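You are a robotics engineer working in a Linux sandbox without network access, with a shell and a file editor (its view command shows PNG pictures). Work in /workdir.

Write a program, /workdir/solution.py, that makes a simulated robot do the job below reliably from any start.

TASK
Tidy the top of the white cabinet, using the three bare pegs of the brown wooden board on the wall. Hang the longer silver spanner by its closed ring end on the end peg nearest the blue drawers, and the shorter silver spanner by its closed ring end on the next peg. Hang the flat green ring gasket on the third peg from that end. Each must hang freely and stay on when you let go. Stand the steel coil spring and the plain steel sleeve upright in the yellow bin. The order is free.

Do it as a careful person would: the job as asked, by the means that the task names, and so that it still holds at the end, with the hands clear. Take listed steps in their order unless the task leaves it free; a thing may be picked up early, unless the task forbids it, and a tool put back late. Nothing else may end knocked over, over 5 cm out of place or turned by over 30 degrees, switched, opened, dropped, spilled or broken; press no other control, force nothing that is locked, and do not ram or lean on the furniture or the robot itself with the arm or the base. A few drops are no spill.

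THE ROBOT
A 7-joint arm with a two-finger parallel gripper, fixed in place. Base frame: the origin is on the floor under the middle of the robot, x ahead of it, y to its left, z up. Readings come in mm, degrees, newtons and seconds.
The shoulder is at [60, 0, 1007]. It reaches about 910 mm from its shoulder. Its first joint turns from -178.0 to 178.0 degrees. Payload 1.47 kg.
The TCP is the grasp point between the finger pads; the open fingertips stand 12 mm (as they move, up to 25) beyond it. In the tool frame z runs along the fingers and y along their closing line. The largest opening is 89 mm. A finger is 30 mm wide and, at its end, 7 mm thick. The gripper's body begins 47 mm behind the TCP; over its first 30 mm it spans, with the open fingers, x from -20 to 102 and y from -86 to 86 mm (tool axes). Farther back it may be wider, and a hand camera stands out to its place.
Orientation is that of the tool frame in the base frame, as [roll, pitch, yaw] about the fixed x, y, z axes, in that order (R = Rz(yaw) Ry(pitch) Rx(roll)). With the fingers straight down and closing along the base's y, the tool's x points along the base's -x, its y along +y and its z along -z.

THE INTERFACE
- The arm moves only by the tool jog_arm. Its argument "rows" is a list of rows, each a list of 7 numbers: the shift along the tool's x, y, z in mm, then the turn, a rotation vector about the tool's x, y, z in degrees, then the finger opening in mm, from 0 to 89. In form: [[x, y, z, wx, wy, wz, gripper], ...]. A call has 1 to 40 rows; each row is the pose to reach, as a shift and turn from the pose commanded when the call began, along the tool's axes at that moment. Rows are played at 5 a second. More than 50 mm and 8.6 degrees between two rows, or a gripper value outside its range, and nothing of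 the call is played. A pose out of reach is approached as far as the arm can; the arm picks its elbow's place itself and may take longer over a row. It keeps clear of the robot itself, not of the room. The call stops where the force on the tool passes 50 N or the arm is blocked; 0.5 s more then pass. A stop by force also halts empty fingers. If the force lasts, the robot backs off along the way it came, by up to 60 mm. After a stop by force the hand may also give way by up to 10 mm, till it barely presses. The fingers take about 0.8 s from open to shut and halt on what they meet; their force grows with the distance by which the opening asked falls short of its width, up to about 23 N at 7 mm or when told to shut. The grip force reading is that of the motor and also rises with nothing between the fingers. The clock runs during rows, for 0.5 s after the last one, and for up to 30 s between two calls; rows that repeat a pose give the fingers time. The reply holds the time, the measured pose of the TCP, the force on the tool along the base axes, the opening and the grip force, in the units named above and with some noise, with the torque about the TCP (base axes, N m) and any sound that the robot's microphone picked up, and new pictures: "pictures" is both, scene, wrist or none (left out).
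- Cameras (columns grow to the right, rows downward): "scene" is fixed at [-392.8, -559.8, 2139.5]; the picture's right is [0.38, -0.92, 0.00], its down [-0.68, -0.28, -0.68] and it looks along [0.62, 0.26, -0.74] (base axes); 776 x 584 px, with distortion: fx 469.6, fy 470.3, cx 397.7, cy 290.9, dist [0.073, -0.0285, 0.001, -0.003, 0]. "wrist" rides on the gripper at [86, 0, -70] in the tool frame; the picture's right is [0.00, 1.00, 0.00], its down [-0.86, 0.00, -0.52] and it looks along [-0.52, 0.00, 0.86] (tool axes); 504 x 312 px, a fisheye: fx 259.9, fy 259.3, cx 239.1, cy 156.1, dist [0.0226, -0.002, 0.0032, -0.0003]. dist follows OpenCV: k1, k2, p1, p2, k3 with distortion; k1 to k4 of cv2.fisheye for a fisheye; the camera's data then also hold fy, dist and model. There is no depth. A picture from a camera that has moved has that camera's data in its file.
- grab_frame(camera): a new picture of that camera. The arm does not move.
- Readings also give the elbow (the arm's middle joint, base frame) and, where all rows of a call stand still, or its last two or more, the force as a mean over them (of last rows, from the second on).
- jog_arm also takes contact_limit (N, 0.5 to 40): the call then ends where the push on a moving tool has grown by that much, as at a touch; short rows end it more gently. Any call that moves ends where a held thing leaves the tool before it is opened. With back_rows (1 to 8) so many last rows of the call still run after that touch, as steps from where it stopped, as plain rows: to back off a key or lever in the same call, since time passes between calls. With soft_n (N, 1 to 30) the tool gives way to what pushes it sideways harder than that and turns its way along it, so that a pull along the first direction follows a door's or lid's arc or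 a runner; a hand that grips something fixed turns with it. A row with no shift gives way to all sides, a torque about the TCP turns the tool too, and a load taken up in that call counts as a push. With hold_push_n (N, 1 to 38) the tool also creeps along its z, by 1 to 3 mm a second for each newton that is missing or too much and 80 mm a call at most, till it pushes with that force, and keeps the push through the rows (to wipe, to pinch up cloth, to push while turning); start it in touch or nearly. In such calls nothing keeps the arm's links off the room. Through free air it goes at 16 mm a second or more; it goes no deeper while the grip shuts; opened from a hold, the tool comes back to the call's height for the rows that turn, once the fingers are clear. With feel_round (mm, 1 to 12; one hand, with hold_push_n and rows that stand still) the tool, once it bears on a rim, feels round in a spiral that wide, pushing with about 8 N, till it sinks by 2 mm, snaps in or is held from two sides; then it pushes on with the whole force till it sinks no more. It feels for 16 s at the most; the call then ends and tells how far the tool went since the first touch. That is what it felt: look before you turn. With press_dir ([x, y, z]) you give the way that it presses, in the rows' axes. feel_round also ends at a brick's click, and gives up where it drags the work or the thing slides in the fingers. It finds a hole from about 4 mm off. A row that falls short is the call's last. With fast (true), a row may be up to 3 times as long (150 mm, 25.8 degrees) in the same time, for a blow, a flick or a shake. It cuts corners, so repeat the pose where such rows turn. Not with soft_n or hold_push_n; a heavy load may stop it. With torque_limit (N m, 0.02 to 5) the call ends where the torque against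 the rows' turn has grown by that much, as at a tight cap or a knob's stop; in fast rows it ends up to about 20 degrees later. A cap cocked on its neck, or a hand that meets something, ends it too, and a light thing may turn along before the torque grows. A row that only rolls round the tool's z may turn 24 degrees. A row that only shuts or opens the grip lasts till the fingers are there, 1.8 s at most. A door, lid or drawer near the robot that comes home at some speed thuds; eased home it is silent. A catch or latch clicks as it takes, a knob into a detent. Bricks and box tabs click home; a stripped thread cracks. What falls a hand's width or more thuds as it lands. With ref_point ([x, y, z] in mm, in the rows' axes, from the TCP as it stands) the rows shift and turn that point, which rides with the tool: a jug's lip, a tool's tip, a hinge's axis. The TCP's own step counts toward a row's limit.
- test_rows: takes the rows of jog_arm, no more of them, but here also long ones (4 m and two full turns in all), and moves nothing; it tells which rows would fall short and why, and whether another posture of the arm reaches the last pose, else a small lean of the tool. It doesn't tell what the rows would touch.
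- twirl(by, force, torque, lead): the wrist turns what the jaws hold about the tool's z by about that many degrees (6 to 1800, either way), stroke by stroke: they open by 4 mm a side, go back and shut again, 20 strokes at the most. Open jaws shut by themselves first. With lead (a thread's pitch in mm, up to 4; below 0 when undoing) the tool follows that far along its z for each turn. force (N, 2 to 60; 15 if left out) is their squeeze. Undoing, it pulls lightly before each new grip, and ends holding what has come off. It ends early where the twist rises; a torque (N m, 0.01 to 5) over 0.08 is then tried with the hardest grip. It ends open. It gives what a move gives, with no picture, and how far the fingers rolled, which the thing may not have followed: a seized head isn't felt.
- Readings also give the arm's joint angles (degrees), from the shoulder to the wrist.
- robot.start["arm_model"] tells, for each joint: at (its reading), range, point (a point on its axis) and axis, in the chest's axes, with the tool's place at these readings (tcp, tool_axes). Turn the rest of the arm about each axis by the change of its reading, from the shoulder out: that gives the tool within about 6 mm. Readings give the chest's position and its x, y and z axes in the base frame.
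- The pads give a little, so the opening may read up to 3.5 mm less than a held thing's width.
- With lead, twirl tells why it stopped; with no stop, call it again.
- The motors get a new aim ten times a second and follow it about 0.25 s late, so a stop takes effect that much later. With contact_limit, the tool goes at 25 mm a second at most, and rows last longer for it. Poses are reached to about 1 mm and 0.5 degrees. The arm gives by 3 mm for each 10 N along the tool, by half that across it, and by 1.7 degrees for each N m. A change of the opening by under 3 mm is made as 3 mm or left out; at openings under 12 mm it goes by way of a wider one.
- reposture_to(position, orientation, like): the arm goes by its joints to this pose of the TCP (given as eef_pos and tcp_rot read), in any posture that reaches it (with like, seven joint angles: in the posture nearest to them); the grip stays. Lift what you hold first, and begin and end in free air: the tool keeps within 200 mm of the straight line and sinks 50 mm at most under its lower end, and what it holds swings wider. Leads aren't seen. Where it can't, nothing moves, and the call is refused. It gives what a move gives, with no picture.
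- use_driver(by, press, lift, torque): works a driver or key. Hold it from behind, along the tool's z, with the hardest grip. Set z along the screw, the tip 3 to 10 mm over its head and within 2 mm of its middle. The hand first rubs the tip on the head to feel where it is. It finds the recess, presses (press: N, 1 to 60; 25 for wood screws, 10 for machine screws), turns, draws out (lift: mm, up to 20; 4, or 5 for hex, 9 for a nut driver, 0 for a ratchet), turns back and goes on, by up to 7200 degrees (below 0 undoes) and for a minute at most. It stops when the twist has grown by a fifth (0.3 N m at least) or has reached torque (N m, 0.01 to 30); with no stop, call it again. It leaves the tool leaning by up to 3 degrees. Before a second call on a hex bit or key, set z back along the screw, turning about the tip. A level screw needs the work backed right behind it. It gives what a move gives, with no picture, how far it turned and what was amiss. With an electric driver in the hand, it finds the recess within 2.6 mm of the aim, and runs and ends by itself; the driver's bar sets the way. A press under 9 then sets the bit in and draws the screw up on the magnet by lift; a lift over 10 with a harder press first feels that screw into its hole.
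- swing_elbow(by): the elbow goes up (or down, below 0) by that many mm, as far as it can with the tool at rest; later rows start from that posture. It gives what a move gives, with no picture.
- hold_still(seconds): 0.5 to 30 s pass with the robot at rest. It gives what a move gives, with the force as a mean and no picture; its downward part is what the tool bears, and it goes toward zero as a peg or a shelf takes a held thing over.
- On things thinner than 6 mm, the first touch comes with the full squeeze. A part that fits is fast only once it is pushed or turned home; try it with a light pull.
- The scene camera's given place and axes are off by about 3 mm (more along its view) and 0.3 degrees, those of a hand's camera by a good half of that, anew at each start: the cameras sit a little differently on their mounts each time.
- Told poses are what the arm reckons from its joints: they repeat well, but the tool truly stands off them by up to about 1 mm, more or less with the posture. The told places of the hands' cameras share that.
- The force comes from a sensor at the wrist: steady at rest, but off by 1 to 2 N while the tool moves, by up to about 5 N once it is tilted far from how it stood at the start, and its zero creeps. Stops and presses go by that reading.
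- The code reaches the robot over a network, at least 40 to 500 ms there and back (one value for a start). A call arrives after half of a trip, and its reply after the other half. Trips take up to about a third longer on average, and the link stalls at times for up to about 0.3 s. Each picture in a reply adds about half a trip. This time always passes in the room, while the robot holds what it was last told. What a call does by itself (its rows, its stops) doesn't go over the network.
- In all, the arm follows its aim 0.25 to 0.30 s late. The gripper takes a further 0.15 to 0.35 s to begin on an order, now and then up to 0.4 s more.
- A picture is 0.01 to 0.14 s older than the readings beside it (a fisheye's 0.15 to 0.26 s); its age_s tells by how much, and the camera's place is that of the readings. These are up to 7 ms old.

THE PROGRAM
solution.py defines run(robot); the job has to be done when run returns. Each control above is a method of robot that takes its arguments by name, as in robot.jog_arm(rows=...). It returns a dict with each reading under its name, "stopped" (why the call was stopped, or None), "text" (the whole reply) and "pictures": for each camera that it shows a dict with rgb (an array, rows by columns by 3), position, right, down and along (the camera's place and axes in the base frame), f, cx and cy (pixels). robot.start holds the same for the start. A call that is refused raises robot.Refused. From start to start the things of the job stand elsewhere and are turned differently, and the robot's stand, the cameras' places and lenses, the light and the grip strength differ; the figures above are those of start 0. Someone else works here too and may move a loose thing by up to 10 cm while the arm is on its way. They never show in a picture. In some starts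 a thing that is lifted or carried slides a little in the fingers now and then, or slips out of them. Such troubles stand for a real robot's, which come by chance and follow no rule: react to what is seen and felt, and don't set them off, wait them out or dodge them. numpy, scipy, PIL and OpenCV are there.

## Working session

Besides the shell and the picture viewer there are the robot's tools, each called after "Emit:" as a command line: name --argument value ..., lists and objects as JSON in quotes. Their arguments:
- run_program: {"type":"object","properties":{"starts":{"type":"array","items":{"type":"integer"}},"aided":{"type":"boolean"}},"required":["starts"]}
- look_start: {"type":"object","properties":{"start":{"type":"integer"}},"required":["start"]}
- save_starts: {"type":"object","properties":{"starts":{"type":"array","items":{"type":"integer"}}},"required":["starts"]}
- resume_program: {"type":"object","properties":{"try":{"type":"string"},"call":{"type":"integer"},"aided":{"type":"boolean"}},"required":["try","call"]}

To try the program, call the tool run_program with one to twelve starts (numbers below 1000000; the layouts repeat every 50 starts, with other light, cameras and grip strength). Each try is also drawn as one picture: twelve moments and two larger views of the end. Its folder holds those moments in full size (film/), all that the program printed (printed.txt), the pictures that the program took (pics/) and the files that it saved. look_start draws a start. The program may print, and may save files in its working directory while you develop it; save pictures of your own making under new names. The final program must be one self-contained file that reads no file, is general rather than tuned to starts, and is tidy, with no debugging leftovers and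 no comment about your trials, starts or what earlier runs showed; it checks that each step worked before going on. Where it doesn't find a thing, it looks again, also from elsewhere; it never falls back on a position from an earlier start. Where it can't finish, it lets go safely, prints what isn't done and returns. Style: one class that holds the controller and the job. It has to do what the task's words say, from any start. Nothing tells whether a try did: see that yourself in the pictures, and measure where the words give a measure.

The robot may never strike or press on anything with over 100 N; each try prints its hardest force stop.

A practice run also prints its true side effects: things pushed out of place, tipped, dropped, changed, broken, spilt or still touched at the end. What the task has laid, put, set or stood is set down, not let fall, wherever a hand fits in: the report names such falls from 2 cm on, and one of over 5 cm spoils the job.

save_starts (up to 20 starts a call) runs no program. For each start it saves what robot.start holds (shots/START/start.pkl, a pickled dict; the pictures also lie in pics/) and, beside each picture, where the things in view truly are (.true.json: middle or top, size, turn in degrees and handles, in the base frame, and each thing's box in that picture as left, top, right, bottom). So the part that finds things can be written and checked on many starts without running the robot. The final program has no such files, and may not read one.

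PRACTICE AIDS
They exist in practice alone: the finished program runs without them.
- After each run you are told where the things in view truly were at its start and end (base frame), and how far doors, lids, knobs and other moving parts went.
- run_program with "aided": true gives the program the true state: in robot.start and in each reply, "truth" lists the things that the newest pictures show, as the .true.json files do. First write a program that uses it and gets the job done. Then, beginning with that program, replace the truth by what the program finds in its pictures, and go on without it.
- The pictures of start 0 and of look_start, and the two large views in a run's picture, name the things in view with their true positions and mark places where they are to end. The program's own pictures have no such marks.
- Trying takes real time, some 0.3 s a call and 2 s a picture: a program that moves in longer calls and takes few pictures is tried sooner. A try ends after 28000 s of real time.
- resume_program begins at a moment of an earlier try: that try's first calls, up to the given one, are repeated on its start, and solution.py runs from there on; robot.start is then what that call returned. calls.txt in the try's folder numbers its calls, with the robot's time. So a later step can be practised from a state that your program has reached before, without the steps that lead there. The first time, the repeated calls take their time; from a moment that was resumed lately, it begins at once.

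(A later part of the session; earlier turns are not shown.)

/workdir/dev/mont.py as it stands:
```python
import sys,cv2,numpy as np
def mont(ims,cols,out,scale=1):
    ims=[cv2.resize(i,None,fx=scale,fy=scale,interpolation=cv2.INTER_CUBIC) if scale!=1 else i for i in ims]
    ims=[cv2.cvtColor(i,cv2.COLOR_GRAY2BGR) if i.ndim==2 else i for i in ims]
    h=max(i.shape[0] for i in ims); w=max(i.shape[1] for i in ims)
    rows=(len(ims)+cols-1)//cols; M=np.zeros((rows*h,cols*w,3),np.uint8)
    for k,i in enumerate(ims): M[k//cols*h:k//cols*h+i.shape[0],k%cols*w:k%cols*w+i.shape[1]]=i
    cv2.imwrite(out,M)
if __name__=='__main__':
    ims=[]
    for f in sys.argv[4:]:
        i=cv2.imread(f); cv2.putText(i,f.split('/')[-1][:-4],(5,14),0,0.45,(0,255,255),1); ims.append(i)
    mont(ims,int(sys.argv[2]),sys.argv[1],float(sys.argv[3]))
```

Emit:
run_program --starts '[140,141,142,143,144,145,146,147,148,149]' --aided false

```text
start 140: the program ran to its end; ended at 577 s after 302 calls; force stops 0; side effects: none; picture: runs/060_start140/film.png
truly, at the start (base frame, mm): twenty-two millimeter ring spanner middle [568.0, -78.0, 903.0], turned 6.0 degrees; seal ring board sixth peg top [525.0, 544.0, 1404.0], turned -90.0 degrees; fourteen millimeter ring spanner middle [469.0, -170.0, 903.0], turned 0.0 degrees; seal ring board fifth peg top [395.0, 544.0, 1404.0], turned -90.0 degrees; ring gasket middle [442.0, -270.0, 901.0], turned 8.0 degrees; seal ring board fourth peg top [265.0, 544.0, 1404.0], turned -90.0 degrees; seal spring middle [703.0, -317.0, 925.0], turned 122.0 degrees; yellow parts bin middle [585.0, -501.0, 935.0], turned 144.0 degrees; sleeve for shrinking middle [785.0, -209.0, 935.0], turned 166.0 degrees; o-ring drawer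 bank number thirty-one drawer middle [733.0, 38.0, 1251.0], slid to 0.0 (shut 0.0, open 158.0); o-ring drawer bank number twenty-five drawer middle [733.0, 38.0, 1346.0], slid to 0.0 (shut 0.0, open 158.0); o-ring drawer bank number thirty-two drawer middle [733.0, -117.0, 1251.0], slid to 0.0 (shut 0.0, open 158.0)
truly, at the end (base frame, mm): twenty-two millimeter ring spanner middle [525.0, 546.0, 1267.0], turned 168.0 degrees; seal ring board sixth peg top [525.0, 544.0, 1404.0], turned -90.0 degrees; fourteen millimeter ring spanner middle [395.0, 547.0, 1311.0], turned 48.0 degrees; seal ring board fifth peg top [395.0, 544.0, 1404.0], turned -90.0 degrees; ring gasket middle [265.0, 540.0, 1374.0], turned 0.0 degrees; seal ring board fourth peg top [265.0, 544.0, 1404.0], turned -90.0 degrees; seal spring middle [581.0, -457.0, 929.0], turned 62.0 degrees; yellow parts bin middle [585.0, -501.0, 935.0], turned 143.0 degrees; sleeve for shrinking middle [591.0, -539.0, 939.0], turned 117.0 degrees; o-ring middle [135.0, 545.0, 1379.0], turned -180.0 degrees; o-ring middle [135.0, 561.0, 1379.0], turned 180.0 degrees; o-ring middle [5.0, 545.0, 1379.0], turned -180.0 degrees; o-ring middle [5.0, 561.0, 1379.0], turned 180.0 degrees
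truly, parts that move: o-ring drawer bank number thirty-one drawer slides from 0 (shut) to 158 (open) mm: 0 at the start, 0 to 0 on the way, 0 at the end; o-ring drawer bank number twenty-five drawer slides from 0 (shut) to 158 (open) mm: 0 at the start, 0 to 0 on the way, 0 at the end; o-ring drawer bank number thirty-two drawer slides from 0 (shut) to 158 (open) mm: 0 at the start, 0 to 0 on the way, 0 at the end; o-ring drawer bank number nineteen drawer slides from 0 (shut) to 158 (open) mm: 0 at the start, 0 to 0 on the way, 0 at the end; o-ring drawer bank number thirteen drawer slides from 0 (shut) to 158 (open) mm: 0 at the start, 0 to 0 on the way, 0 at the end; o-ring drawer bank number thirty-three drawer slides from 0 (shut) to 158 (open) mm: 0 at the start, 0 to 0 on the way, 0 at the end; o-ring drawer bank number twenty-six drawer slides from 0 (shut) to 158 (open) mm: 0 at the start, 0 to 0 on the way, 0 at the end; o-ring drawer bank number twenty-seven drawer slides from 0 (shut) to 158 (open) mm: 0 at the start, 0 to 0 on the way, 0 at the end
Setback: the coil spring left the fingers.
All is done.

start 141: the program ran to its end; ended at 513 s after 334 calls; force stops 0; side effects: none; picture: runs/060_start141/film.png
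truly, at the start (base frame, mm): twenty-two millimeter ring spanner middle [407.0, -413.0, 903.0], turned -34.0 degrees; seal ring board sixth peg top [827.0, 13.0, 1404.0], turned -135.0 degrees; fourteen millimeter ring spanner middle [257.0, -439.0, 903.0], turned 132.0 degrees; seal ring board fifth peg top [735.0, 105.0, 1404.0], turned -135.0 degrees; ring gasket middle [148.0, -488.0, 901.0], turned -135.0 degrees; seal ring board fourth peg top [643.0, 197.0, 1404.0], turned -135.0 degrees; seal spring middle [403.0, -617.0, 925.0], turned 26.0 degrees; yellow parts bin middle [159.0, -741.0, 935.0], turned -76.0 degrees; sleeve for shrinking middle [545.0, -721.0, 935.0], turned 18.0 degrees; o-ring middle [552.0, 290.0, 1379.0], turned 135.0 degrees; o-ring middle [563.0, 301.0, 1379.0], turned 135.0 degrees; o-ring middle [460.0, 382.0, 1379.0], turned 135.0 degrees
truly, at the end (base frame, mm): twenty-two millimeter ring spanner middle [828.0, 14.0, 1266.0], turned 4.0 degrees; seal ring board sixth peg top [827.0, 13.0, 1404.0], turned -135.0 degrees; fourteen millimeter ring spanner middle [736.0, 107.0, 1311.0], turned 92.0 degrees; seal ring board fifth peg top [735.0, 105.0, 1404.0], turned -135.0 degrees; ring gasket middle [639.0, 194.0, 1370.0], turned 32.0 degrees; seal ring board fourth peg top [643.0, 197.0, 1404.0], turned -135.0 degrees; seal spring middle [135.0, -772.0, 929.0], turned -2.0 degrees; yellow parts bin middle [159.0, -741.0, 935.0], turned -76.0 degrees; sleeve for shrinking middle [188.0, -732.0, 939.0], turned -32.0 degrees; o-ring middle [552.0, 290.0, 1379.0], turned 135.0 degrees; o-ring middle [563.0, 301.0, 1379.0], turned 135.0 degrees; o-ring middle [460.0, 382.0, 1379.0], turned 135.0 degrees; o-ring middle [471.0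, 393.0, 1379.0], turned 135.0 degrees
truly, parts that move: o-ring drawer bank number nineteen drawer slides from 0 (shut) to 158 (open) mm: 0 at the start, 0 to 0 on the way, 0 at the end; o-ring drawer bank number twenty-five drawer slides from 0 (shut) to 158 (open) mm: 0 at the start, 0 to 0 on the way, 0 at the end; o-ring drawer bank number thirty-two drawer slides from 0 (shut) to 158 (open) mm: 0 at the start, 0 to 0 on the way, 0 at the end; o-ring drawer bank number thirty-three drawer slides from 0 (shut) to 158 (open) mm: 0 at the start, 0 to 0 on the way, 0 at the end; o-ring drawer bank number twenty-six drawer slides from 0 (shut) to 158 (open) mm: 0 at the start, 0 to 0 on the way, 0 at the end; o-ring drawer bank number thirty-one drawer slides from 0 (shut) to 158 (open) mm: 0 at the start, 0 to 0 on the way, 0 at the end; o-ring drawer bank number twenty-seven drawer slides from 0 (shut) to 158 (open) mm: 0 at the start, 0 to 0 on the way, 0 at the end; o-ring drawer bank number twenty drawer slides from 0 (shut) to 158 (open) mm: 0 at the start, 0 to 0 on the way, 0 at the end
Setback: the shorter spanner left the fingers.
All is done.

start 142: the program ran to its end; ended at 529 s after 324 calls; force stops 0; side effects: none; picture: runs/060_start142/film.png
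truly, at the start (base frame, mm): twenty-two millimeter ring spanner middle [397.0, -337.0, 903.0], turned -42.0 degrees; seal ring board sixth peg top [827.0, 84.0, 1404.0], turned -135.0 degrees; fourteen millimeter ring spanner middle [325.0, -385.0, 903.0], turned -45.0 degrees; seal ring board fifth peg top [735.0, 176.0, 1404.0], turned -135.0 degrees; ring gasket middle [166.0, -421.0, 901.0], turned 40.0 degrees; seal ring board fourth peg top [643.0, 268.0, 1404.0], turned -135.0 degrees; seal spring middle [412.0, -738.0, 925.0], turned 99.0 degrees; yellow parts bin middle [211.0, -642.0, 935.0], turned 67.0 degrees; sleeve for shrinking middle [434.0, -571.0, 935.0], turned -43.0 degrees; o-ring middle [552.0, 361.0, 1379.0], turned 135.0 degrees
truly, at the end (base frame, mm): twenty-two millimeter ring spanner middle [828.0, 86.0, 1267.0], turned 13.0 degrees; seal ring board sixth peg top [827.0, 84.0, 1404.0], turned -135.0 degrees; fourteen millimeter ring spanner middle [735.0, 177.0, 1311.0], turned 110.0 degrees; seal ring board fifth peg top [735.0, 176.0, 1404.0], turned -135.0 degrees; ring gasket middle [639.0, 265.0, 1370.0], turned 39.0 degrees; seal ring board fourth peg top [643.0, 268.0, 1404.0], turned -135.0 degrees; seal spring middle [187.0, -628.0, 929.0], turned 56.0 degrees; yellow parts bin middle [211.0, -642.0, 935.0], turned 67.0 degrees; sleeve for shrinking middle [268.0, -666.0, 939.0], turned -28.0 degrees; o-ring middle [552.0, 361.0, 1379.0], turned 135.0 degrees; o-ring middle [563.0, 372.0, 1379.0], turned 135.0 degrees; o-ring middle [460.0, 453.0, 1379.0], turned 135.0 degrees; o-ring middle [471.0, 464.0, 1379.0], turned 135.0 degrees
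truly, parts that move: o-ring drawer bank number nineteen drawer slides from 0 (shut) to 158 (open) mm: 0 at the start, 0 to 0 on the way, 0 at the end; o-ring drawer bank number thirteen drawer slides from 0 (shut) to 158 (open) mm: 0 at the start, 0 to 0 on the way, 0 at the end; o-ring drawer bank number thirty-two drawer slides from 0 (shut) to 158 (open) mm: 0 at the start, 0 to 0 on the way, 0 at the end; o-ring drawer bank number thirty-one drawer slides from 0 (shut) to 158 (open) mm: 0 at the start, 0 to 0 on the way, 0 at the end; o-ring drawer bank number twenty-six drawer slides from 0 (shut) to 158 (open) mm: 0 at the start, 0 to 0 on the way, 0 at the end; o-ring drawer bank number thirty-three drawer slides from 0 (shut) to 158 (open) mm: 0 at the start, 0 to 0 on the way, 0 at the end; o-ring drawer bank number twenty-five drawer slides from 0 (shut) to 158 (open) mm: 0 at the start, 0 to 0 on the way, 0 at the end; o-ring drawer bank number twenty-seven drawer slides from 0 (shut) to 158 (open) mm: 0 at the start, 0 to 0 on the way, 0 at the end
Setback: the coil spring left the fingers.
All is done.

start 143: the program ran to its end; ended at 549 s after 315 calls; force stops 0; side effects: none; picture: runs/060_start143/film.png
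truly, at the start (base frame, mm): twenty-two millimeter ring spanner middle [462.0, -120.0, 903.0], turned 0.0 degrees; seal ring board sixth peg top [475.0, 494.0, 1404.0], turned -90.0 degrees; fourteen millimeter ring spanner middle [424.0, -187.0, 903.0], turned -178.0 degrees; seal ring board fifth peg top [345.0, 494.0, 1404.0], turned -90.0 degrees; ring gasket middle [338.0, -365.0, 901.0], turned 103.0 degrees; seal ring board fourth peg top [215.0, 494.0, 1404.0], turned -90.0 degrees; seal spring middle [461.0, -284.0, 925.0], turned -166.0 degrees; yellow parts bin middle [720.0, -398.0, 935.0], turned -124.0 degrees; sleeve for shrinking middle [735.0, -198.0, 935.0], turned -154.0 degrees; o-ring drawer bank number thirty-one drawer middle [683.0, -12.0, 1251.0], slid to 0.0 (shut 0.0, open 158.0); o-ring drawer bank number twenty-five drawer middle [683.0, -12.0, 1346.0], slid to 0.0 (shut 0.0, open 158.0); o-ring drawer bank number thirty-two drawer middle [683.0, -167.0, 1251.0], slid to 0.0 (shut 0.0, open 158.0); o-ring drawer bank number nineteen drawer middle [683.0, -12.0, 1441.0], slid to 0.0 (shut 0.0, open 158.0); o-ring drawer bank number twenty-six drawer middle [683.0, -167.0, 1346.0], slid to 0.0 (shut 0.0, open 158.0)
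truly, at the end (base frame, mm): twenty-two millimeter ring spanner middle [475.0, 496.0, 1267.0], turned 123.0 degrees; seal ring board sixth peg top [475.0, 494.0, 1404.0], turned -90.0 degrees; fourteen millimeter ring spanner middle [345.0, 495.0, 1311.0], turned -127.0 degrees; seal ring board fifth peg top [345.0, 494.0, 1404.0], turned -90.0 degrees; ring gasket middle [214.0, 491.0, 1370.0], turned 1.0 degrees; seal ring board fourth peg top [215.0, 494.0, 1404.0], turned -90.0 degrees; seal spring middle [692.0, -379.0, 929.0], turned -147.0 degrees; yellow parts bin middle [720.0, -398.0, 935.0], turned -124.0 degrees; sleeve for shrinking middle [742.0, -413.0, 939.0], turned 171.0 degrees; o-ring drawer bank number thirty-three drawer middle [683.0, -322.0, 1251.0], slid to 0.0 (shut 0.0, open 158.0); o-ring drawer bank number thirty-four drawer middle [683.0, -477.0, 1251.0], slid to 0.0 (shut 0.0, open 158.0); seal parts cabinet carbon rings drawer middle [469.0, -400.0, 794.0], slid to 0.0 (shut 0.0, open 396.0); packing foam middle [730.0, -670.0, 913.0]; o-ring drawer bank number thirty-two drawer middle [683.0, -167.0, 1251.0], slid to 0.0 (shut 0.0, open 158.0); o-ring drawer bank number twenty-seven drawer middle [683.0, -322.0, 1346.0], slid to 0.0 (shut 0.0, open 158.0); o-ring drawer bank number twenty-eight drawer middle [683.0, -477.0, 1346.0], slid to 0.0 (shut 0.0, open 158.0)
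truly, parts that move: o-ring drawer bank number thirty-one drawer slides from 0 (shut) to 158 (open) mm: 0 at the start, 0 to 0 on the way, 0 at the end; o-ring drawer bank number twenty-five drawer slides from 0 (shut) to 158 (open) mm: 0 at the start, 0 to 0 on the way, 0 at the end; o-ring drawer bank number thirty-two drawer slides from 0 (shut) to 158 (open) mm: 0 at the start, 0 to 0 on the way, 0 at the end; o-ring drawer bank number nineteen drawer slides from 0 (shut) to 158 (open) mm: 0 at the start, 0 to 0 on the way, 0 at the end; o-ring drawer bank number twenty-six drawer slides from 0 (shut) to 158 (open) mm: 0 at the start, 0 to 0 on the way, 0 at the end; o-ring drawer bank number thirteen drawer slides from 0 (shut) to 158 (open) mm: 0 at the start, 0 to 0 on the way, 0 at the end; o-ring drawer bank number thirty-three drawer slides from 0 (shut) to 158 (open) mm: 0 at the start, 0 to 0 on the way, 0 at the end; o-ring drawer bank number twenty-seven drawer slides from 0 (shut) to 158 (open) mm: 0 at the start, 0 to 0 on the way, 0 at the end
Setback: the coil spring is not seen where it was.
All is done.

start 144: the program ran to its end; ended at 461 s after 280 calls; force stops 0; side effects: none; picture: runs/060_start144/film.png
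truly, at the start (base frame, mm): twenty-two millimeter ring spanner middle [693.0, -99.0, 903.0], turned -174.0 degrees; seal ring board sixth peg top [525.0, 544.0, 1404.0], turned -90.0 degrees; fourteen millimeter ring spanner middle [480.0, -170.0, 903.0], turned 0.0 degrees; seal ring board fifth peg top [395.0, 544.0, 1404.0], turned -90.0 degrees; ring gasket middle [457.0, -274.0, 901.0], turned 89.0 degrees; seal ring board fourth peg top [265.0, 544.0, 1404.0], turned -90.0 degrees; seal spring middle [658.0, -270.0, 925.0], turned 89.0 degrees; yellow parts bin middle [561.0, -598.0, 935.0], turned 80.0 degrees; sleeve for shrinking middle [787.0, -265.0, 935.0], turned 25.0 degrees; o-ring drawer bank number thirty-one drawer middle [733.0, 38.0, 1251.0], slid to 0.0 (shut 0.0, open 158.0); o-ring drawer bank number twenty-five drawer middle [733.0, 38.0, 1346.0], slid to 0.0 (shut 0.0, open 158.0); o-ring drawer bank number thirty-two drawer middle [733.0, -117.0, 1251.0], slid to 0.0 (shut 0.0, open 158.0); o-ring drawer bank number twenty-six drawer middle [733.0, -117.0, 1346.0], slid to 0.0 (shut 0.0, open 158.0)
truly, at the end (base frame, mm): twenty-two millimeter ring spanner middle [525.0, 546.0, 1267.0], turned -68.0 degrees; seal ring board sixth peg top [525.0, 544.0, 1404.0], turned -90.0 degrees; fourteen millimeter ring spanner middle [395.0, 547.0, 1311.0], turned -155.0 degrees; seal ring board fifth peg top [395.0, 544.0, 1404.0], turned -90.0 degrees; ring gasket middle [265.0, 541.0, 1370.0], turned 77.0 degrees; seal ring board fourth peg top [265.0, 544.0, 1404.0], turned -90.0 degrees; seal spring middle [533.0, -591.0, 929.0], turned 61.0 degrees; yellow parts bin middle [561.0, -598.0, 935.0], turned 80.0 degrees; sleeve for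 shrinking middle [622.0, -609.0, 939.0], turned -28.0 degrees; o-ring middle [135.0, 545.0, 1379.0], turned -180.0 degrees; o-ring middle [135.0, 561.0, 1379.0], turned 180.0 degrees; o-ring middle [5.0, 545.0, 1379.0], turned -180.0 degrees; o-ring middle [5.0, 561.0, 1379.0], turned 180.0 degrees
truly, parts that move: o-ring drawer bank number thirty-one drawer slides from 0 (shut) to 158 (open) mm: 0 at the start, 0 to 0 on the way, 0 at the end; o-ring drawer bank number twenty-five drawer slides from 0 (shut) to 158 (open) mm: 0 at the start, 0 to 0 on the way, 0 at the end; o-ring drawer bank number thirty-two drawer slides from 0 (shut) to 158 (open) mm: 0 at the start, 0 to 0 on the way, 0 at the end; o-ring drawer bank number twenty-six drawer slides from 0 (shut) to 158 (open) mm: 0 at the start, 0 to 0 on the way, 0 at the end; o-ring drawer bank number thirty-three drawer slides from 0 (shut) to 158 (open) mm: 0 at the start, 0 to 0 on the way, 0 at the end; o-ring drawer bank number twenty-seven drawer slides from 0 (shut) to 158 (open) mm: 0 at the start, 0 to 0 on the way, 0 at the end; o-ring drawer bank number twenty drawer slides from 0 (shut) to 158 (open) mm: 0 at the start, 0 to 0 on the way, 0 at the end; o-ring drawer bank number thirty-four drawer slides from 0 (shut) to 158 (open) mm: 0 at the start, 0 to 0 on the way, 0 at the end
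All is done.

start 145: the program ran to its end; ended at 493 s after 304 calls; force stops 0; side effects: none; picture: runs/060_start145/film.png
truly, at the start (base frame, mm): twenty-two millimeter ring spanner middle [358.0, -290.0, 903.0], turned 3.0 degrees; seal ring board sixth peg top [275.0, 294.0, 1404.0], turned -90.0 degrees; fourteen millimeter ring spanner middle [197.0, -381.0, 903.0], turned -7.0 degrees; seal ring board fifth peg top [145.0, 294.0, 1404.0], turned -90.0 degrees; ring gasket middle [180.0, -506.0, 901.0], turned -90.0 degrees; seal ring board fourth peg top [15.0, 294.0, 1404.0], turned -90.0 degrees; seal spring middle [528.0, -483.0, 925.0], turned -168.0 degrees; yellow parts bin middle [483.0, -631.0, 935.0], turned 101.0 degrees; sleeve for shrinking middle [283.0, -549.0, 935.0], turned -110.0 degrees; o-ring drawer bank number thirty-one drawer middle [483.0, -212.0, 1251.0], slid to 0.0 (shut 0.0, open 158.0); o-ring drawer bank number twenty-five drawer middle [483.0, -212.0, 1346.0], slid to 0.0 (shut 0.0, open 158.0); o-ring drawer bank number nineteen drawer middle [483.0, -212.0, 1441.0], slid to 0.0 (shut 0.0, open 158.0); o-ring drawer bank number thirty-two drawer middle [483.0, -367.0, 1251.0], slid to 0.0 (shut 0.0, open 158.0); o-ring drawer bank number thirteen drawer middle [483.0, -212.0, 1536.0], slid to 0.0 (shut 0.0, open 158.0); o-ring drawer bank number twenty-six drawer middle [483.0, -367.0, 1346.0], slid to 0.0 (shut 0.0, open 158.0); o-ring drawer bank number twenty drawer middle [483.0, -367.0, 1441.0], slid to 0.0 (shut 0.0, open 158.0)
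truly, at the end (base frame, mm): twenty-two millimeter ring spanner middle [275.0, 296.0, 1266.0], turned 173.0 degrees; seal ring board sixth peg top [275.0, 294.0, 1404.0], turned -90.0 degrees; fourteen millimeter ring spanner middle [145.0, 296.0, 1311.0], turned 96.0 degrees; seal ring board fifth peg top [145.0, 294.0, 1404.0], turned -90.0 degrees; ring gasket middle [15.0, 290.0, 1370.0], turned 73.0 degrees; seal ring board fourth peg top [15.0, 294.0, 1404.0], turned -90.0 degrees; seal spring middle [547.0, -619.0, 929.0], turned -154.0 degrees; yellow parts bin middle [483.0, -631.0, 935.0], turned 101.0 degrees; sleeve for shrinking middle [460.0, -635.0, 939.0], turned -71.0 degrees; o-ring middle [-115.0, 295.0, 1379.0], turned -180.0 degrees; o-ring middle [-115.0, 311.0, 1379.0], turned 180.0 degrees; o-ring middle [-245.0, 295.0, 1379.0], turned -180.0 degrees; o-ring middle [-245.0, 311.0, 1379.0], turned 180.0 degrees
truly, parts that move: o-ring drawer bank number thirty-one drawer slides from 0 (shut) to 158 (open) mm: 0 at the start, 0 to 0 on the way, 0 at the end; o-ring drawer bank number twenty-five drawer slides from 0 (shut) to 158 (open) mm: 0 at the start, 0 to 0 on the way, 0 at the end; o-ring drawer bank number nineteen drawer slides from 0 (shut) to 158 (open) mm: 0 at the start, 0 to 0 on the way, 0 at the end; o-ring drawer bank number thirty-two drawer slides from 0 (shut) to 158 (open) mm: 0 at the start, 0 to 0 on the way, 0 at the end; o-ring drawer bank number thirteen drawer slides from 0 (shut) to 158 (open) mm: 0 at the start, 0 to 0 on the way, 0 at the end; o-ring drawer bank number twenty-six drawer slides from 0 (shut) to 158 (open) mm: 0 at the start, 0 to 0 on the way, 0 at the end; o-ring drawer bank number twenty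 drawer slides from 0 (shut) to 158 (open) mm: 0 at the start, 0 to 0 on the way, 0 at the end; o-ring drawer bank number thirty-three drawer slides from 0 (shut) to 158 (open) mm: 0 at the start, 0 to 0 on the way, 0 at the end
All is done.

start 146: the program ran to its end; ended at 487 s after 300 calls; force stops 0; side effects: none; picture: runs/060_start146/film.png
truly, at the start (base frame, mm): twenty-two millimeter ring spanner middle [316.0, -344.0, 903.0], turned -45.0 degrees; seal ring board sixth peg top [756.0, 84.0, 1404.0], turned -135.0 degrees; fourteen millimeter ring spanner middle [194.0, -418.0, 903.0], turned 138.0 degrees; seal ring board fifth peg top [664.0, 176.0, 1404.0], turned -135.0 degrees; ring gasket middle [66.0, -450.0, 901.0], turned 53.0 degrees; seal ring board fourth peg top [572.0, 268.0, 1404.0], turned -135.0 degrees; seal spring middle [49.0, -592.0, 925.0], turned 118.0 degrees; yellow parts bin middle [186.0, -727.0, 935.0], turned -128.0 degrees; sleeve for shrinking middle [366.0, -597.0, 935.0], turned -138.0 degrees; o-ring middle [481.0, 361.0, 1379.0], turned 135.0 degrees; o-ring middle [492.0, 372.0, 1379.0], turned 135.0 degrees
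truly, at the end (base frame, mm): twenty-two millimeter ring spanner middle [758.0, 86.0, 1267.0], turned 141.0 degrees; seal ring board sixth peg top [756.0, 84.0, 1404.0], turned -135.0 degrees; fourteen millimeter ring spanner middle [665.0, 177.0, 1311.0], turned -13.0 degrees; seal ring board fifth peg top [664.0, 176.0, 1404.0], turned -135.0 degrees; ring gasket middle [569.0, 266.0, 1370.0], turned -31.0 degrees; seal ring board fourth peg top [572.0, 268.0, 1404.0], turned -135.0 degrees; seal spring middle [138.0, -690.0, 929.0], turned 172.0 degrees; yellow parts bin middle [186.0, -727.0, 935.0], turned -129.0 degrees; sleeve for shrinking middle [208.0, -744.0, 939.0], turned -109.0 degrees; o-ring drawer bank number thirty-four drawer middle [216.0, -750.0, 1251.0], slid to 0.0 (shut 0.0, open 158.0); seal parts cabinet carbon rings drawer middle [119.0, -544.0, 794.0], slid to 0.0 (shut 0.0, open 396.0); o-ring drawer bank number thirty-three drawer middle [326.0, -640.0, 1251.0], slid to 0.0 (shut 0.0, open 158.0); packing foam middle [113.0, -919.0, 913.0]; o-ring drawer bank number thirty-five drawer middle [106.0, -859.0, 1251.0], slid to 0.0 (shut 0.0, open 158.0); stubby screwdriver middle [-146.0, -631.0, 916.0], turned -135.0 degrees; o-ring drawer bank number twenty-eight drawer middle [216.0, -750.0, 1346.0], slid to 0.0 (shut 0.0, open 158.0)
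truly, parts that move: o-ring drawer bank number thirty-one drawer slides from 0 (shut) to 158 (open) mm: 0 at the start, 0 to 0 on the way, 0 at the end; o-ring drawer bank number twenty-five drawer slides from 0 (shut) to 158 (open) mm: 0 at the start, 0 to 0 on the way, 0 at the end; o-ring drawer bank number nineteen drawer slides from 0 (shut) to 158 (open) mm: 0 at the start, 0 to 0 on the way, 0 at the end; o-ring drawer bank number thirty-two drawer slides from 0 (shut) to 158 (open) mm: 0 at the start, 0 to 0 on the way, 0 at the end; o-ring drawer bank number twenty-six drawer slides from 0 (shut) to 158 (open) mm: 0 at the start, 0 to 0 on the way, 0 at the end; o-ring drawer bank number thirteen drawer slides from 0 (shut) to 158 (open) mm: 0 at the start, 0 to 0 on the way, 0 at the end; o-ring drawer bank number twenty drawer slides from 0 (shut) to 158 (open) mm: 0 at the start, 0 to 0 on the way, 0 at the end; o-ring drawer bank number thirty-three drawer slides from 0 (shut) to 158 (open) mm: 0 at the start, 0 to 0 on the way, 0 at the end
Setback: the coil spring left the fingers.
All is done.

start 147: the program ran to its end; ended at 1001 s after 501 calls; force stops 0; side effects: none; picture: runs/060_start147/film.png
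truly, at the start (base frame, mm): twenty-two millimeter ring spanner middle [422.0, 30.0, 903.0], turned 0.0 degrees; seal ring board sixth peg top [425.0, 644.0, 1404.0], turned -90.0 degrees; fourteen millimeter ring spanner middle [406.0, -82.0, 903.0], turned -175.0 degrees; seal ring board fifth peg top [295.0, 644.0, 1404.0], turned -90.0 degrees; ring gasket middle [310.0, -225.0, 901.0], turned -144.0 degrees; seal ring board fourth peg top [165.0, 644.0, 1404.0], turned -90.0 degrees; seal spring middle [720.0, -228.0, 925.0], turned -32.0 degrees; yellow parts bin middle [481.0, -475.0, 935.0], turned 65.0 degrees; sleeve for shrinking middle [626.0, -175.0, 935.0], turned -154.0 degrees; o-ring drawer bank number thirty-one drawer middle [633.0, 138.0, 1251.0], slid to 0.0 (shut 0.0, open 158.0); o-ring drawer bank number thirty-two drawer middle [633.0, -17.0, 1251.0], slid to 0.0 (shut 0.0, open 158.0); o-ring drawer bank number twenty-five drawer middle [633.0, 138.0, 1346.0], slid to 0.0 (shut 0.0, open 158.0); o-ring drawer bank number twenty-six drawer middle [633.0, -17.0, 1346.0], slid to 0.0 (shut 0.0, open 158.0); o-ring drawer bank number nineteen drawer middle [633.0, 138.0, 1441.0], slid to 0.0 (shut 0.0, open 158.0); o-ring drawer bank number twenty drawer middle [633.0, -17.0, 1441.0], slid to 0.0 (shut 0.0, open 158.0); o-ring drawer bank number thirty-three drawer middle [633.0, -172.0, 1251.0], slid to 0.0 (shut 0.0, open 158.0)
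truly, at the end (base frame, mm): twenty-two millimeter ring spanner middle [425.0, 645.0, 1267.0], turned 14.0 degrees; seal ring board sixth peg top [425.0, 644.0, 1404.0], turned -90.0 degrees; fourteen millimeter ring spanner middle [295.0, 645.0, 1311.0], turned 80.0 degrees; seal ring board fifth peg top [295.0, 644.0, 1404.0], turned -90.0 degrees; ring gasket middle [165.0, 639.0, 1370.0], turned -3.0 degrees; seal ring board fourth peg top [165.0, 644.0, 1404.0], turned -90.0 degrees; seal spring middle [458.0, -465.0, 929.0], turned -94.0 degrees; yellow parts bin middle [481.0, -475.0, 935.0], turned 65.0 degrees; sleeve for shrinking middle [538.0, -501.0, 939.0], turned -166.0 degrees; o-ring middle [35.0, 645.0, 1379.0], turned -180.0 degrees; o-ring middle [35.0, 661.0, 1379.0], turned -180.0 degrees; o-ring middle [-95.0, 645.0, 1379.0], turned -180.0 degrees; o-ring middle [-95.0, 661.0, 1379.0], turned -180.0 degrees
truly, parts that move: o-ring drawer bank number thirty-one drawer slides from 0 (shut) to 158 (open) mm: 0 at the start, 0 to 0 on the way, 0 at the end; o-ring drawer bank number thirty-two drawer slides from 0 (shut) to 158 (open) mm: 0 at the start, 0 to 0 on the way, 0 at the end; o-ring drawer bank number twenty-five drawer slides from 0 (shut) to 158 (open) mm: 0 at the start, 0 to 0 on the way, 0 at the end; o-ring drawer bank number twenty-six drawer slides from 0 (shut) to 158 (open) mm: 0 at the start, 0 to 0 on the way, 0 at the end; o-ring drawer bank number nineteen drawer slides from 0 (shut) to 158 (open) mm: 0 at the start, 0 to 0 on the way, 0 at the end; o-ring drawer bank number twenty drawer slides from 0 (shut) to 158 (open) mm: 0 at the start, 0 to 0 on the way, 0 at the end; o-ring drawer bank number thirty-three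 drawer slides from 0 (shut) to 158 (open) mm: 0 at the start, 0 to 0 on the way, 0 at the end; o-ring drawer bank number twenty-seven drawer slides from 0 (shut) to 158 (open) mm: 0 at the start, 0 to 0 on the way, 0 at the end
Setback: the shorter spanner left the fingers.
Setback: the yellow bin has been moved.
Setback: the hand touched something on its way in.
Setback: the coil spring is not seen where it was.
Setback: the coil spring left the fingers.
Setback: the coil spring left the fingers.
All is done.

start 148: the program ran to its end; ended at 554 s after 307 calls; force stops 0; side effects: none; picture: runs/060_start148/film.png
truly, at the start (base frame, mm): twenty-two millimeter ring spanner middle [543.0, 59.0, 903.0], turned 0.0 degrees; seal ring board sixth peg top [525.0, 644.0, 1404.0], turned -90.0 degrees; fourteen millimeter ring spanner middle [536.0, -111.0, 903.0], turned -90.0 degrees; seal ring board fifth peg top [395.0, 644.0, 1404.0], turned -90.0 degrees; ring gasket middle [397.0, -182.0, 901.0], turned 61.0 degrees; seal ring board fourth peg top [265.0, 644.0, 1404.0], turned -90.0 degrees; seal spring middle [457.0, -10.0, 925.0], turned 66.0 degrees; yellow parts bin middle [619.0, -518.0, 935.0], turned -1.0 degrees; sleeve for shrinking middle [840.0, -184.0, 935.0], turned 178.0 degrees; o-ring drawer bank number thirty-one drawer middle [733.0, 138.0, 1251.0], slid to 0.0 (shut 0.0, open 158.0); o-ring drawer bank number thirty-two drawer middle [733.0, -17.0, 1251.0], slid to 0.0 (shut 0.0, open 158.0); o-ring drawer bank number twenty-five drawer middle [733.0, 138.0, 1346.0], slid to 0.0 (shut 0.0, open 158.0); o-ring drawer bank number twenty-six drawer middle [733.0, -17.0, 1346.0], slid to 0.0 (shut 0.0, open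 158.0)
truly, at the end (base frame, mm): twenty-two millimeter ring spanner middle [525.0, 647.0, 1266.0], turned 173.0 degrees; seal ring board sixth peg top [525.0, 644.0, 1404.0], turned -90.0 degrees; fourteen millimeter ring spanner middle [395.0, 645.0, 1311.0], turned 144.0 degrees; seal ring board fifth peg top [395.0, 644.0, 1404.0], turned -90.0 degrees; ring gasket middle [265.0, 641.0, 1374.0], turned 0.0 degrees; seal ring board fourth peg top [265.0, 644.0, 1404.0], turned -90.0 degrees; seal spring middle [616.0, -493.0, 929.0], turned 71.0 degrees; yellow parts bin middle [619.0, -518.0, 935.0], turned -1.0 degrees; sleeve for shrinking middle [618.0, -581.0, 939.0], turned 94.0 degrees; o-ring middle [135.0, 645.0, 1379.0], turned -180.0 degrees; o-ring middle [135.0, 661.0, 1379.0], turned 180.0 degrees; o-ring middle [5.0, 645.0, 1379.0], turned -180.0 degrees; o-ring middle [5.0, 661.0, 1379.0], turned 180.0 degrees
truly, parts that move: o-ring drawer bank number thirty-one drawer slides from 0 (shut) to 158 (open) mm: 0 at the start, 0 to 0 on the way, 0 at the end; o-ring drawer bank number thirty-two drawer slides from 0 (shut) to 158 (open) mm: 0 at the start, 0 to 0 on the way, 0 at the end; o-ring drawer bank number twenty-five drawer slides from 0 (shut) to 158 (open) mm: 0 at the start, 0 to 0 on the way, 0 at the end; o-ring drawer bank number twenty-six drawer slides from 0 (shut) to 158 (open) mm: 0 at the start, 0 to 0 on the way, 0 at the end; o-ring drawer bank number nineteen drawer slides from 0 (shut) to 158 (open) mm: 0 at the start, 0 to 0 on the way, 0 at the end; o-ring drawer bank number thirteen drawer slides from 0 (shut) to 158 (open) mm: 0 at the start, 0 to 0 on the way, 0 at the end; o-ring drawer bank number thirty-three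 drawer slides from 0 (shut) to 158 (open) mm: 0 at the start, 0 to 0 on the way, 0 at the end; o-ring drawer bank number twenty-seven drawer slides from 0 (shut) to 158 (open) mm: 0 at the start, 0 to 0 on the way, 0 at the end
All is done.

start 149: the program ran to its end; ended at 536 s after 311 calls; force stops 0; side effects: none; picture: runs/060_start149/film.png
truly, at the start (base frame, mm): twenty-two millimeter ring spanner middle [424.0, -381.0, 903.0], turned -45.0 degrees; seal ring board sixth peg top [827.0, 84.0, 1404.0], turned -135.0 degrees; fourteen millimeter ring spanner middle [287.0, -401.0, 903.0], turned -55.0 degrees; seal ring board fifth peg top [735.0, 176.0, 1404.0], turned -135.0 degrees; ring gasket middle [206.0, -486.0, 901.0], turned 154.0 degrees; seal ring board fourth peg top [643.0, 268.0, 1404.0], turned -135.0 degrees; seal spring middle [328.0, -675.0, 925.0], turned 82.0 degrees; yellow parts bin middle [84.0, -767.0, 935.0], turned -148.0 degrees; sleeve for shrinking middle [436.0, -653.0, 935.0], turned -170.0 degrees
truly, at the end (base frame, mm): twenty-two millimeter ring spanner middle [826.0, 84.0, 1266.0], turned 134.0 degrees; seal ring board sixth peg top [827.0, 84.0, 1404.0], turned -135.0 degrees; fourteen millimeter ring spanner middle [736.0, 177.0, 1311.0], turned 3.0 degrees; seal ring board fifth peg top [735.0, 176.0, 1404.0], turned -135.0 degrees; ring gasket middle [636.0, 262.0, 1373.0], turned 133.0 degrees; seal ring board fourth peg top [643.0, 268.0, 1404.0], turned -135.0 degrees; seal spring middle [66.0, -739.0, 929.0], turned 36.0 degrees; yellow parts bin middle [84.0, -767.0, 935.0], turned -148.0 degrees; sleeve for shrinking middle [113.0, -815.0, 939.0], turned 169.0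 degrees; o-ring middle [552.0, 361.0, 1379.0], turned 135.0 degrees; o-ring middle [563.0, 372.0, 1379.0], turned 135.0 degrees; o-ring middle [460.0, 453.0, 1379.0], turned 135.0 degrees; o-ring middle [471.0, 464.0, 1379.0], turned 135.0 degrees
truly, parts that move: o-ring drawer bank number nineteen drawer slides from 0 (shut) to 158 (open) mm: 0 at the start, 0 to 0 on the way, 0 at the end; o-ring drawer bank number thirteen drawer slides from 0 (shut) to 158 (open) mm: 0 at the start, 0 to 0 on the way, 0 at the end; o-ring drawer bank number thirty-two drawer slides from 0 (shut) to 158 (open) mm: 0 at the start, 0 to 0 on the way, 0 at the end; o-ring drawer bank number thirty-one drawer slides from 0 (shut) to 158 (open) mm: 0 at the start, 0 to 0 on the way, 0 at the end; o-ring drawer bank number twenty-six drawer slides from 0 (shut) to 158 (open) mm: 0 at the start, 0 to 0 on the way, 0 at the end; o-ring drawer bank number twenty-five drawer slides from 0 (shut) to 158 (open) mm: 0 at the start, 0 to 0 on the way, 0 at the end; o-ring drawer bank number thirty-three drawer slides from 0 (shut) to 158 (open) mm: 0 at the start, 0 to 0 on the way, 0 at the end; o-ring drawer bank number twenty drawer slides from 0 (shut) to 158 (open) mm: 0 at the start, 0 to 0 on the way, 0 at the end
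Setback: the longer spanner is not seen where it was.
All is done.
```

```bash
cd /workdir; python - <<'E'
import sys,glob,cv2; sys.path.insert(0,'dev')
from mont import mont
ims=[]
for s in range(140,150):
    im=cv2.imread(sorted(glob.glob(f'runs/060_start{s}/film/*.png'))[-1]); im=cv2.resize(im,(480,360),interpolation=cv2.INTER_AREA); cv2.putText(im,str(s),(5,350),0,.7,(0,255,255),2); ims.append(im)
mont(ims,4,'/tmp/m.png')
E
cmp solution.py runs/060_start149/solution.py && echo same
```

```text
same
```

View /tmp/m.png

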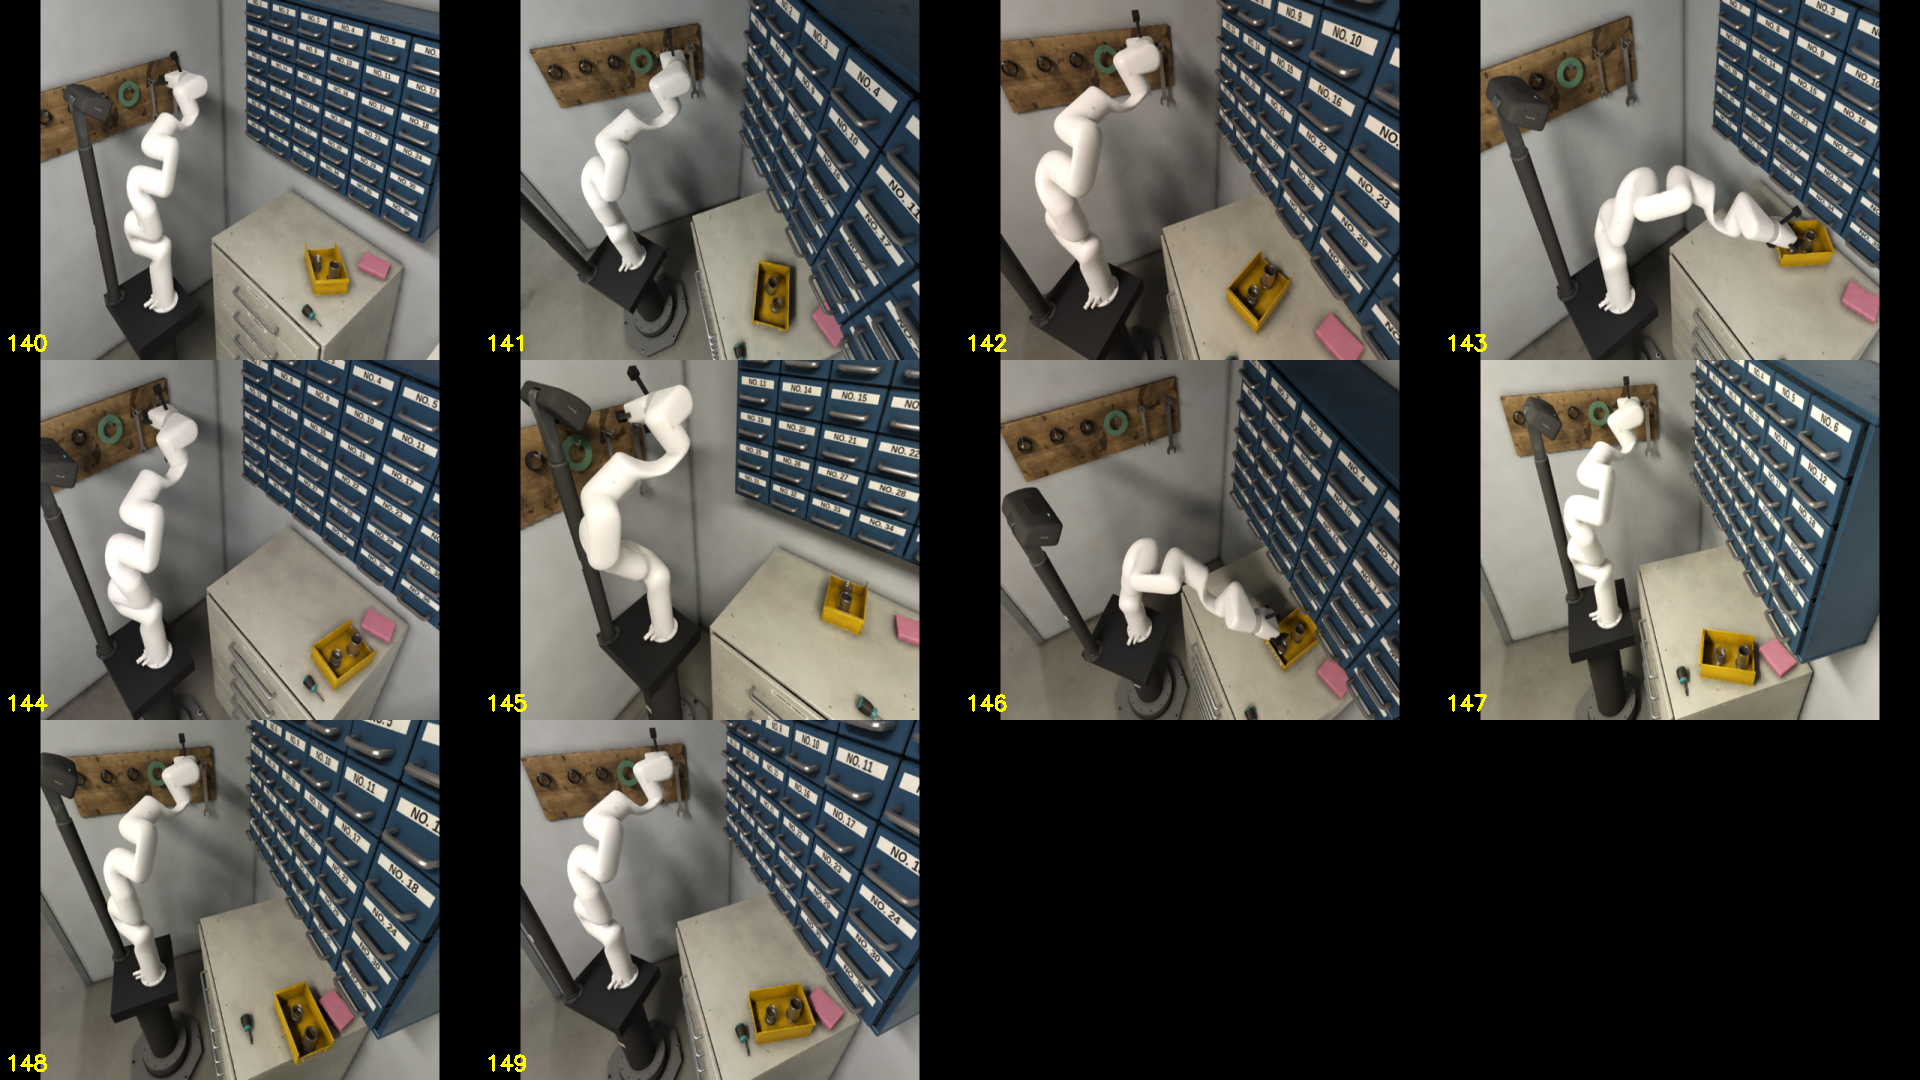

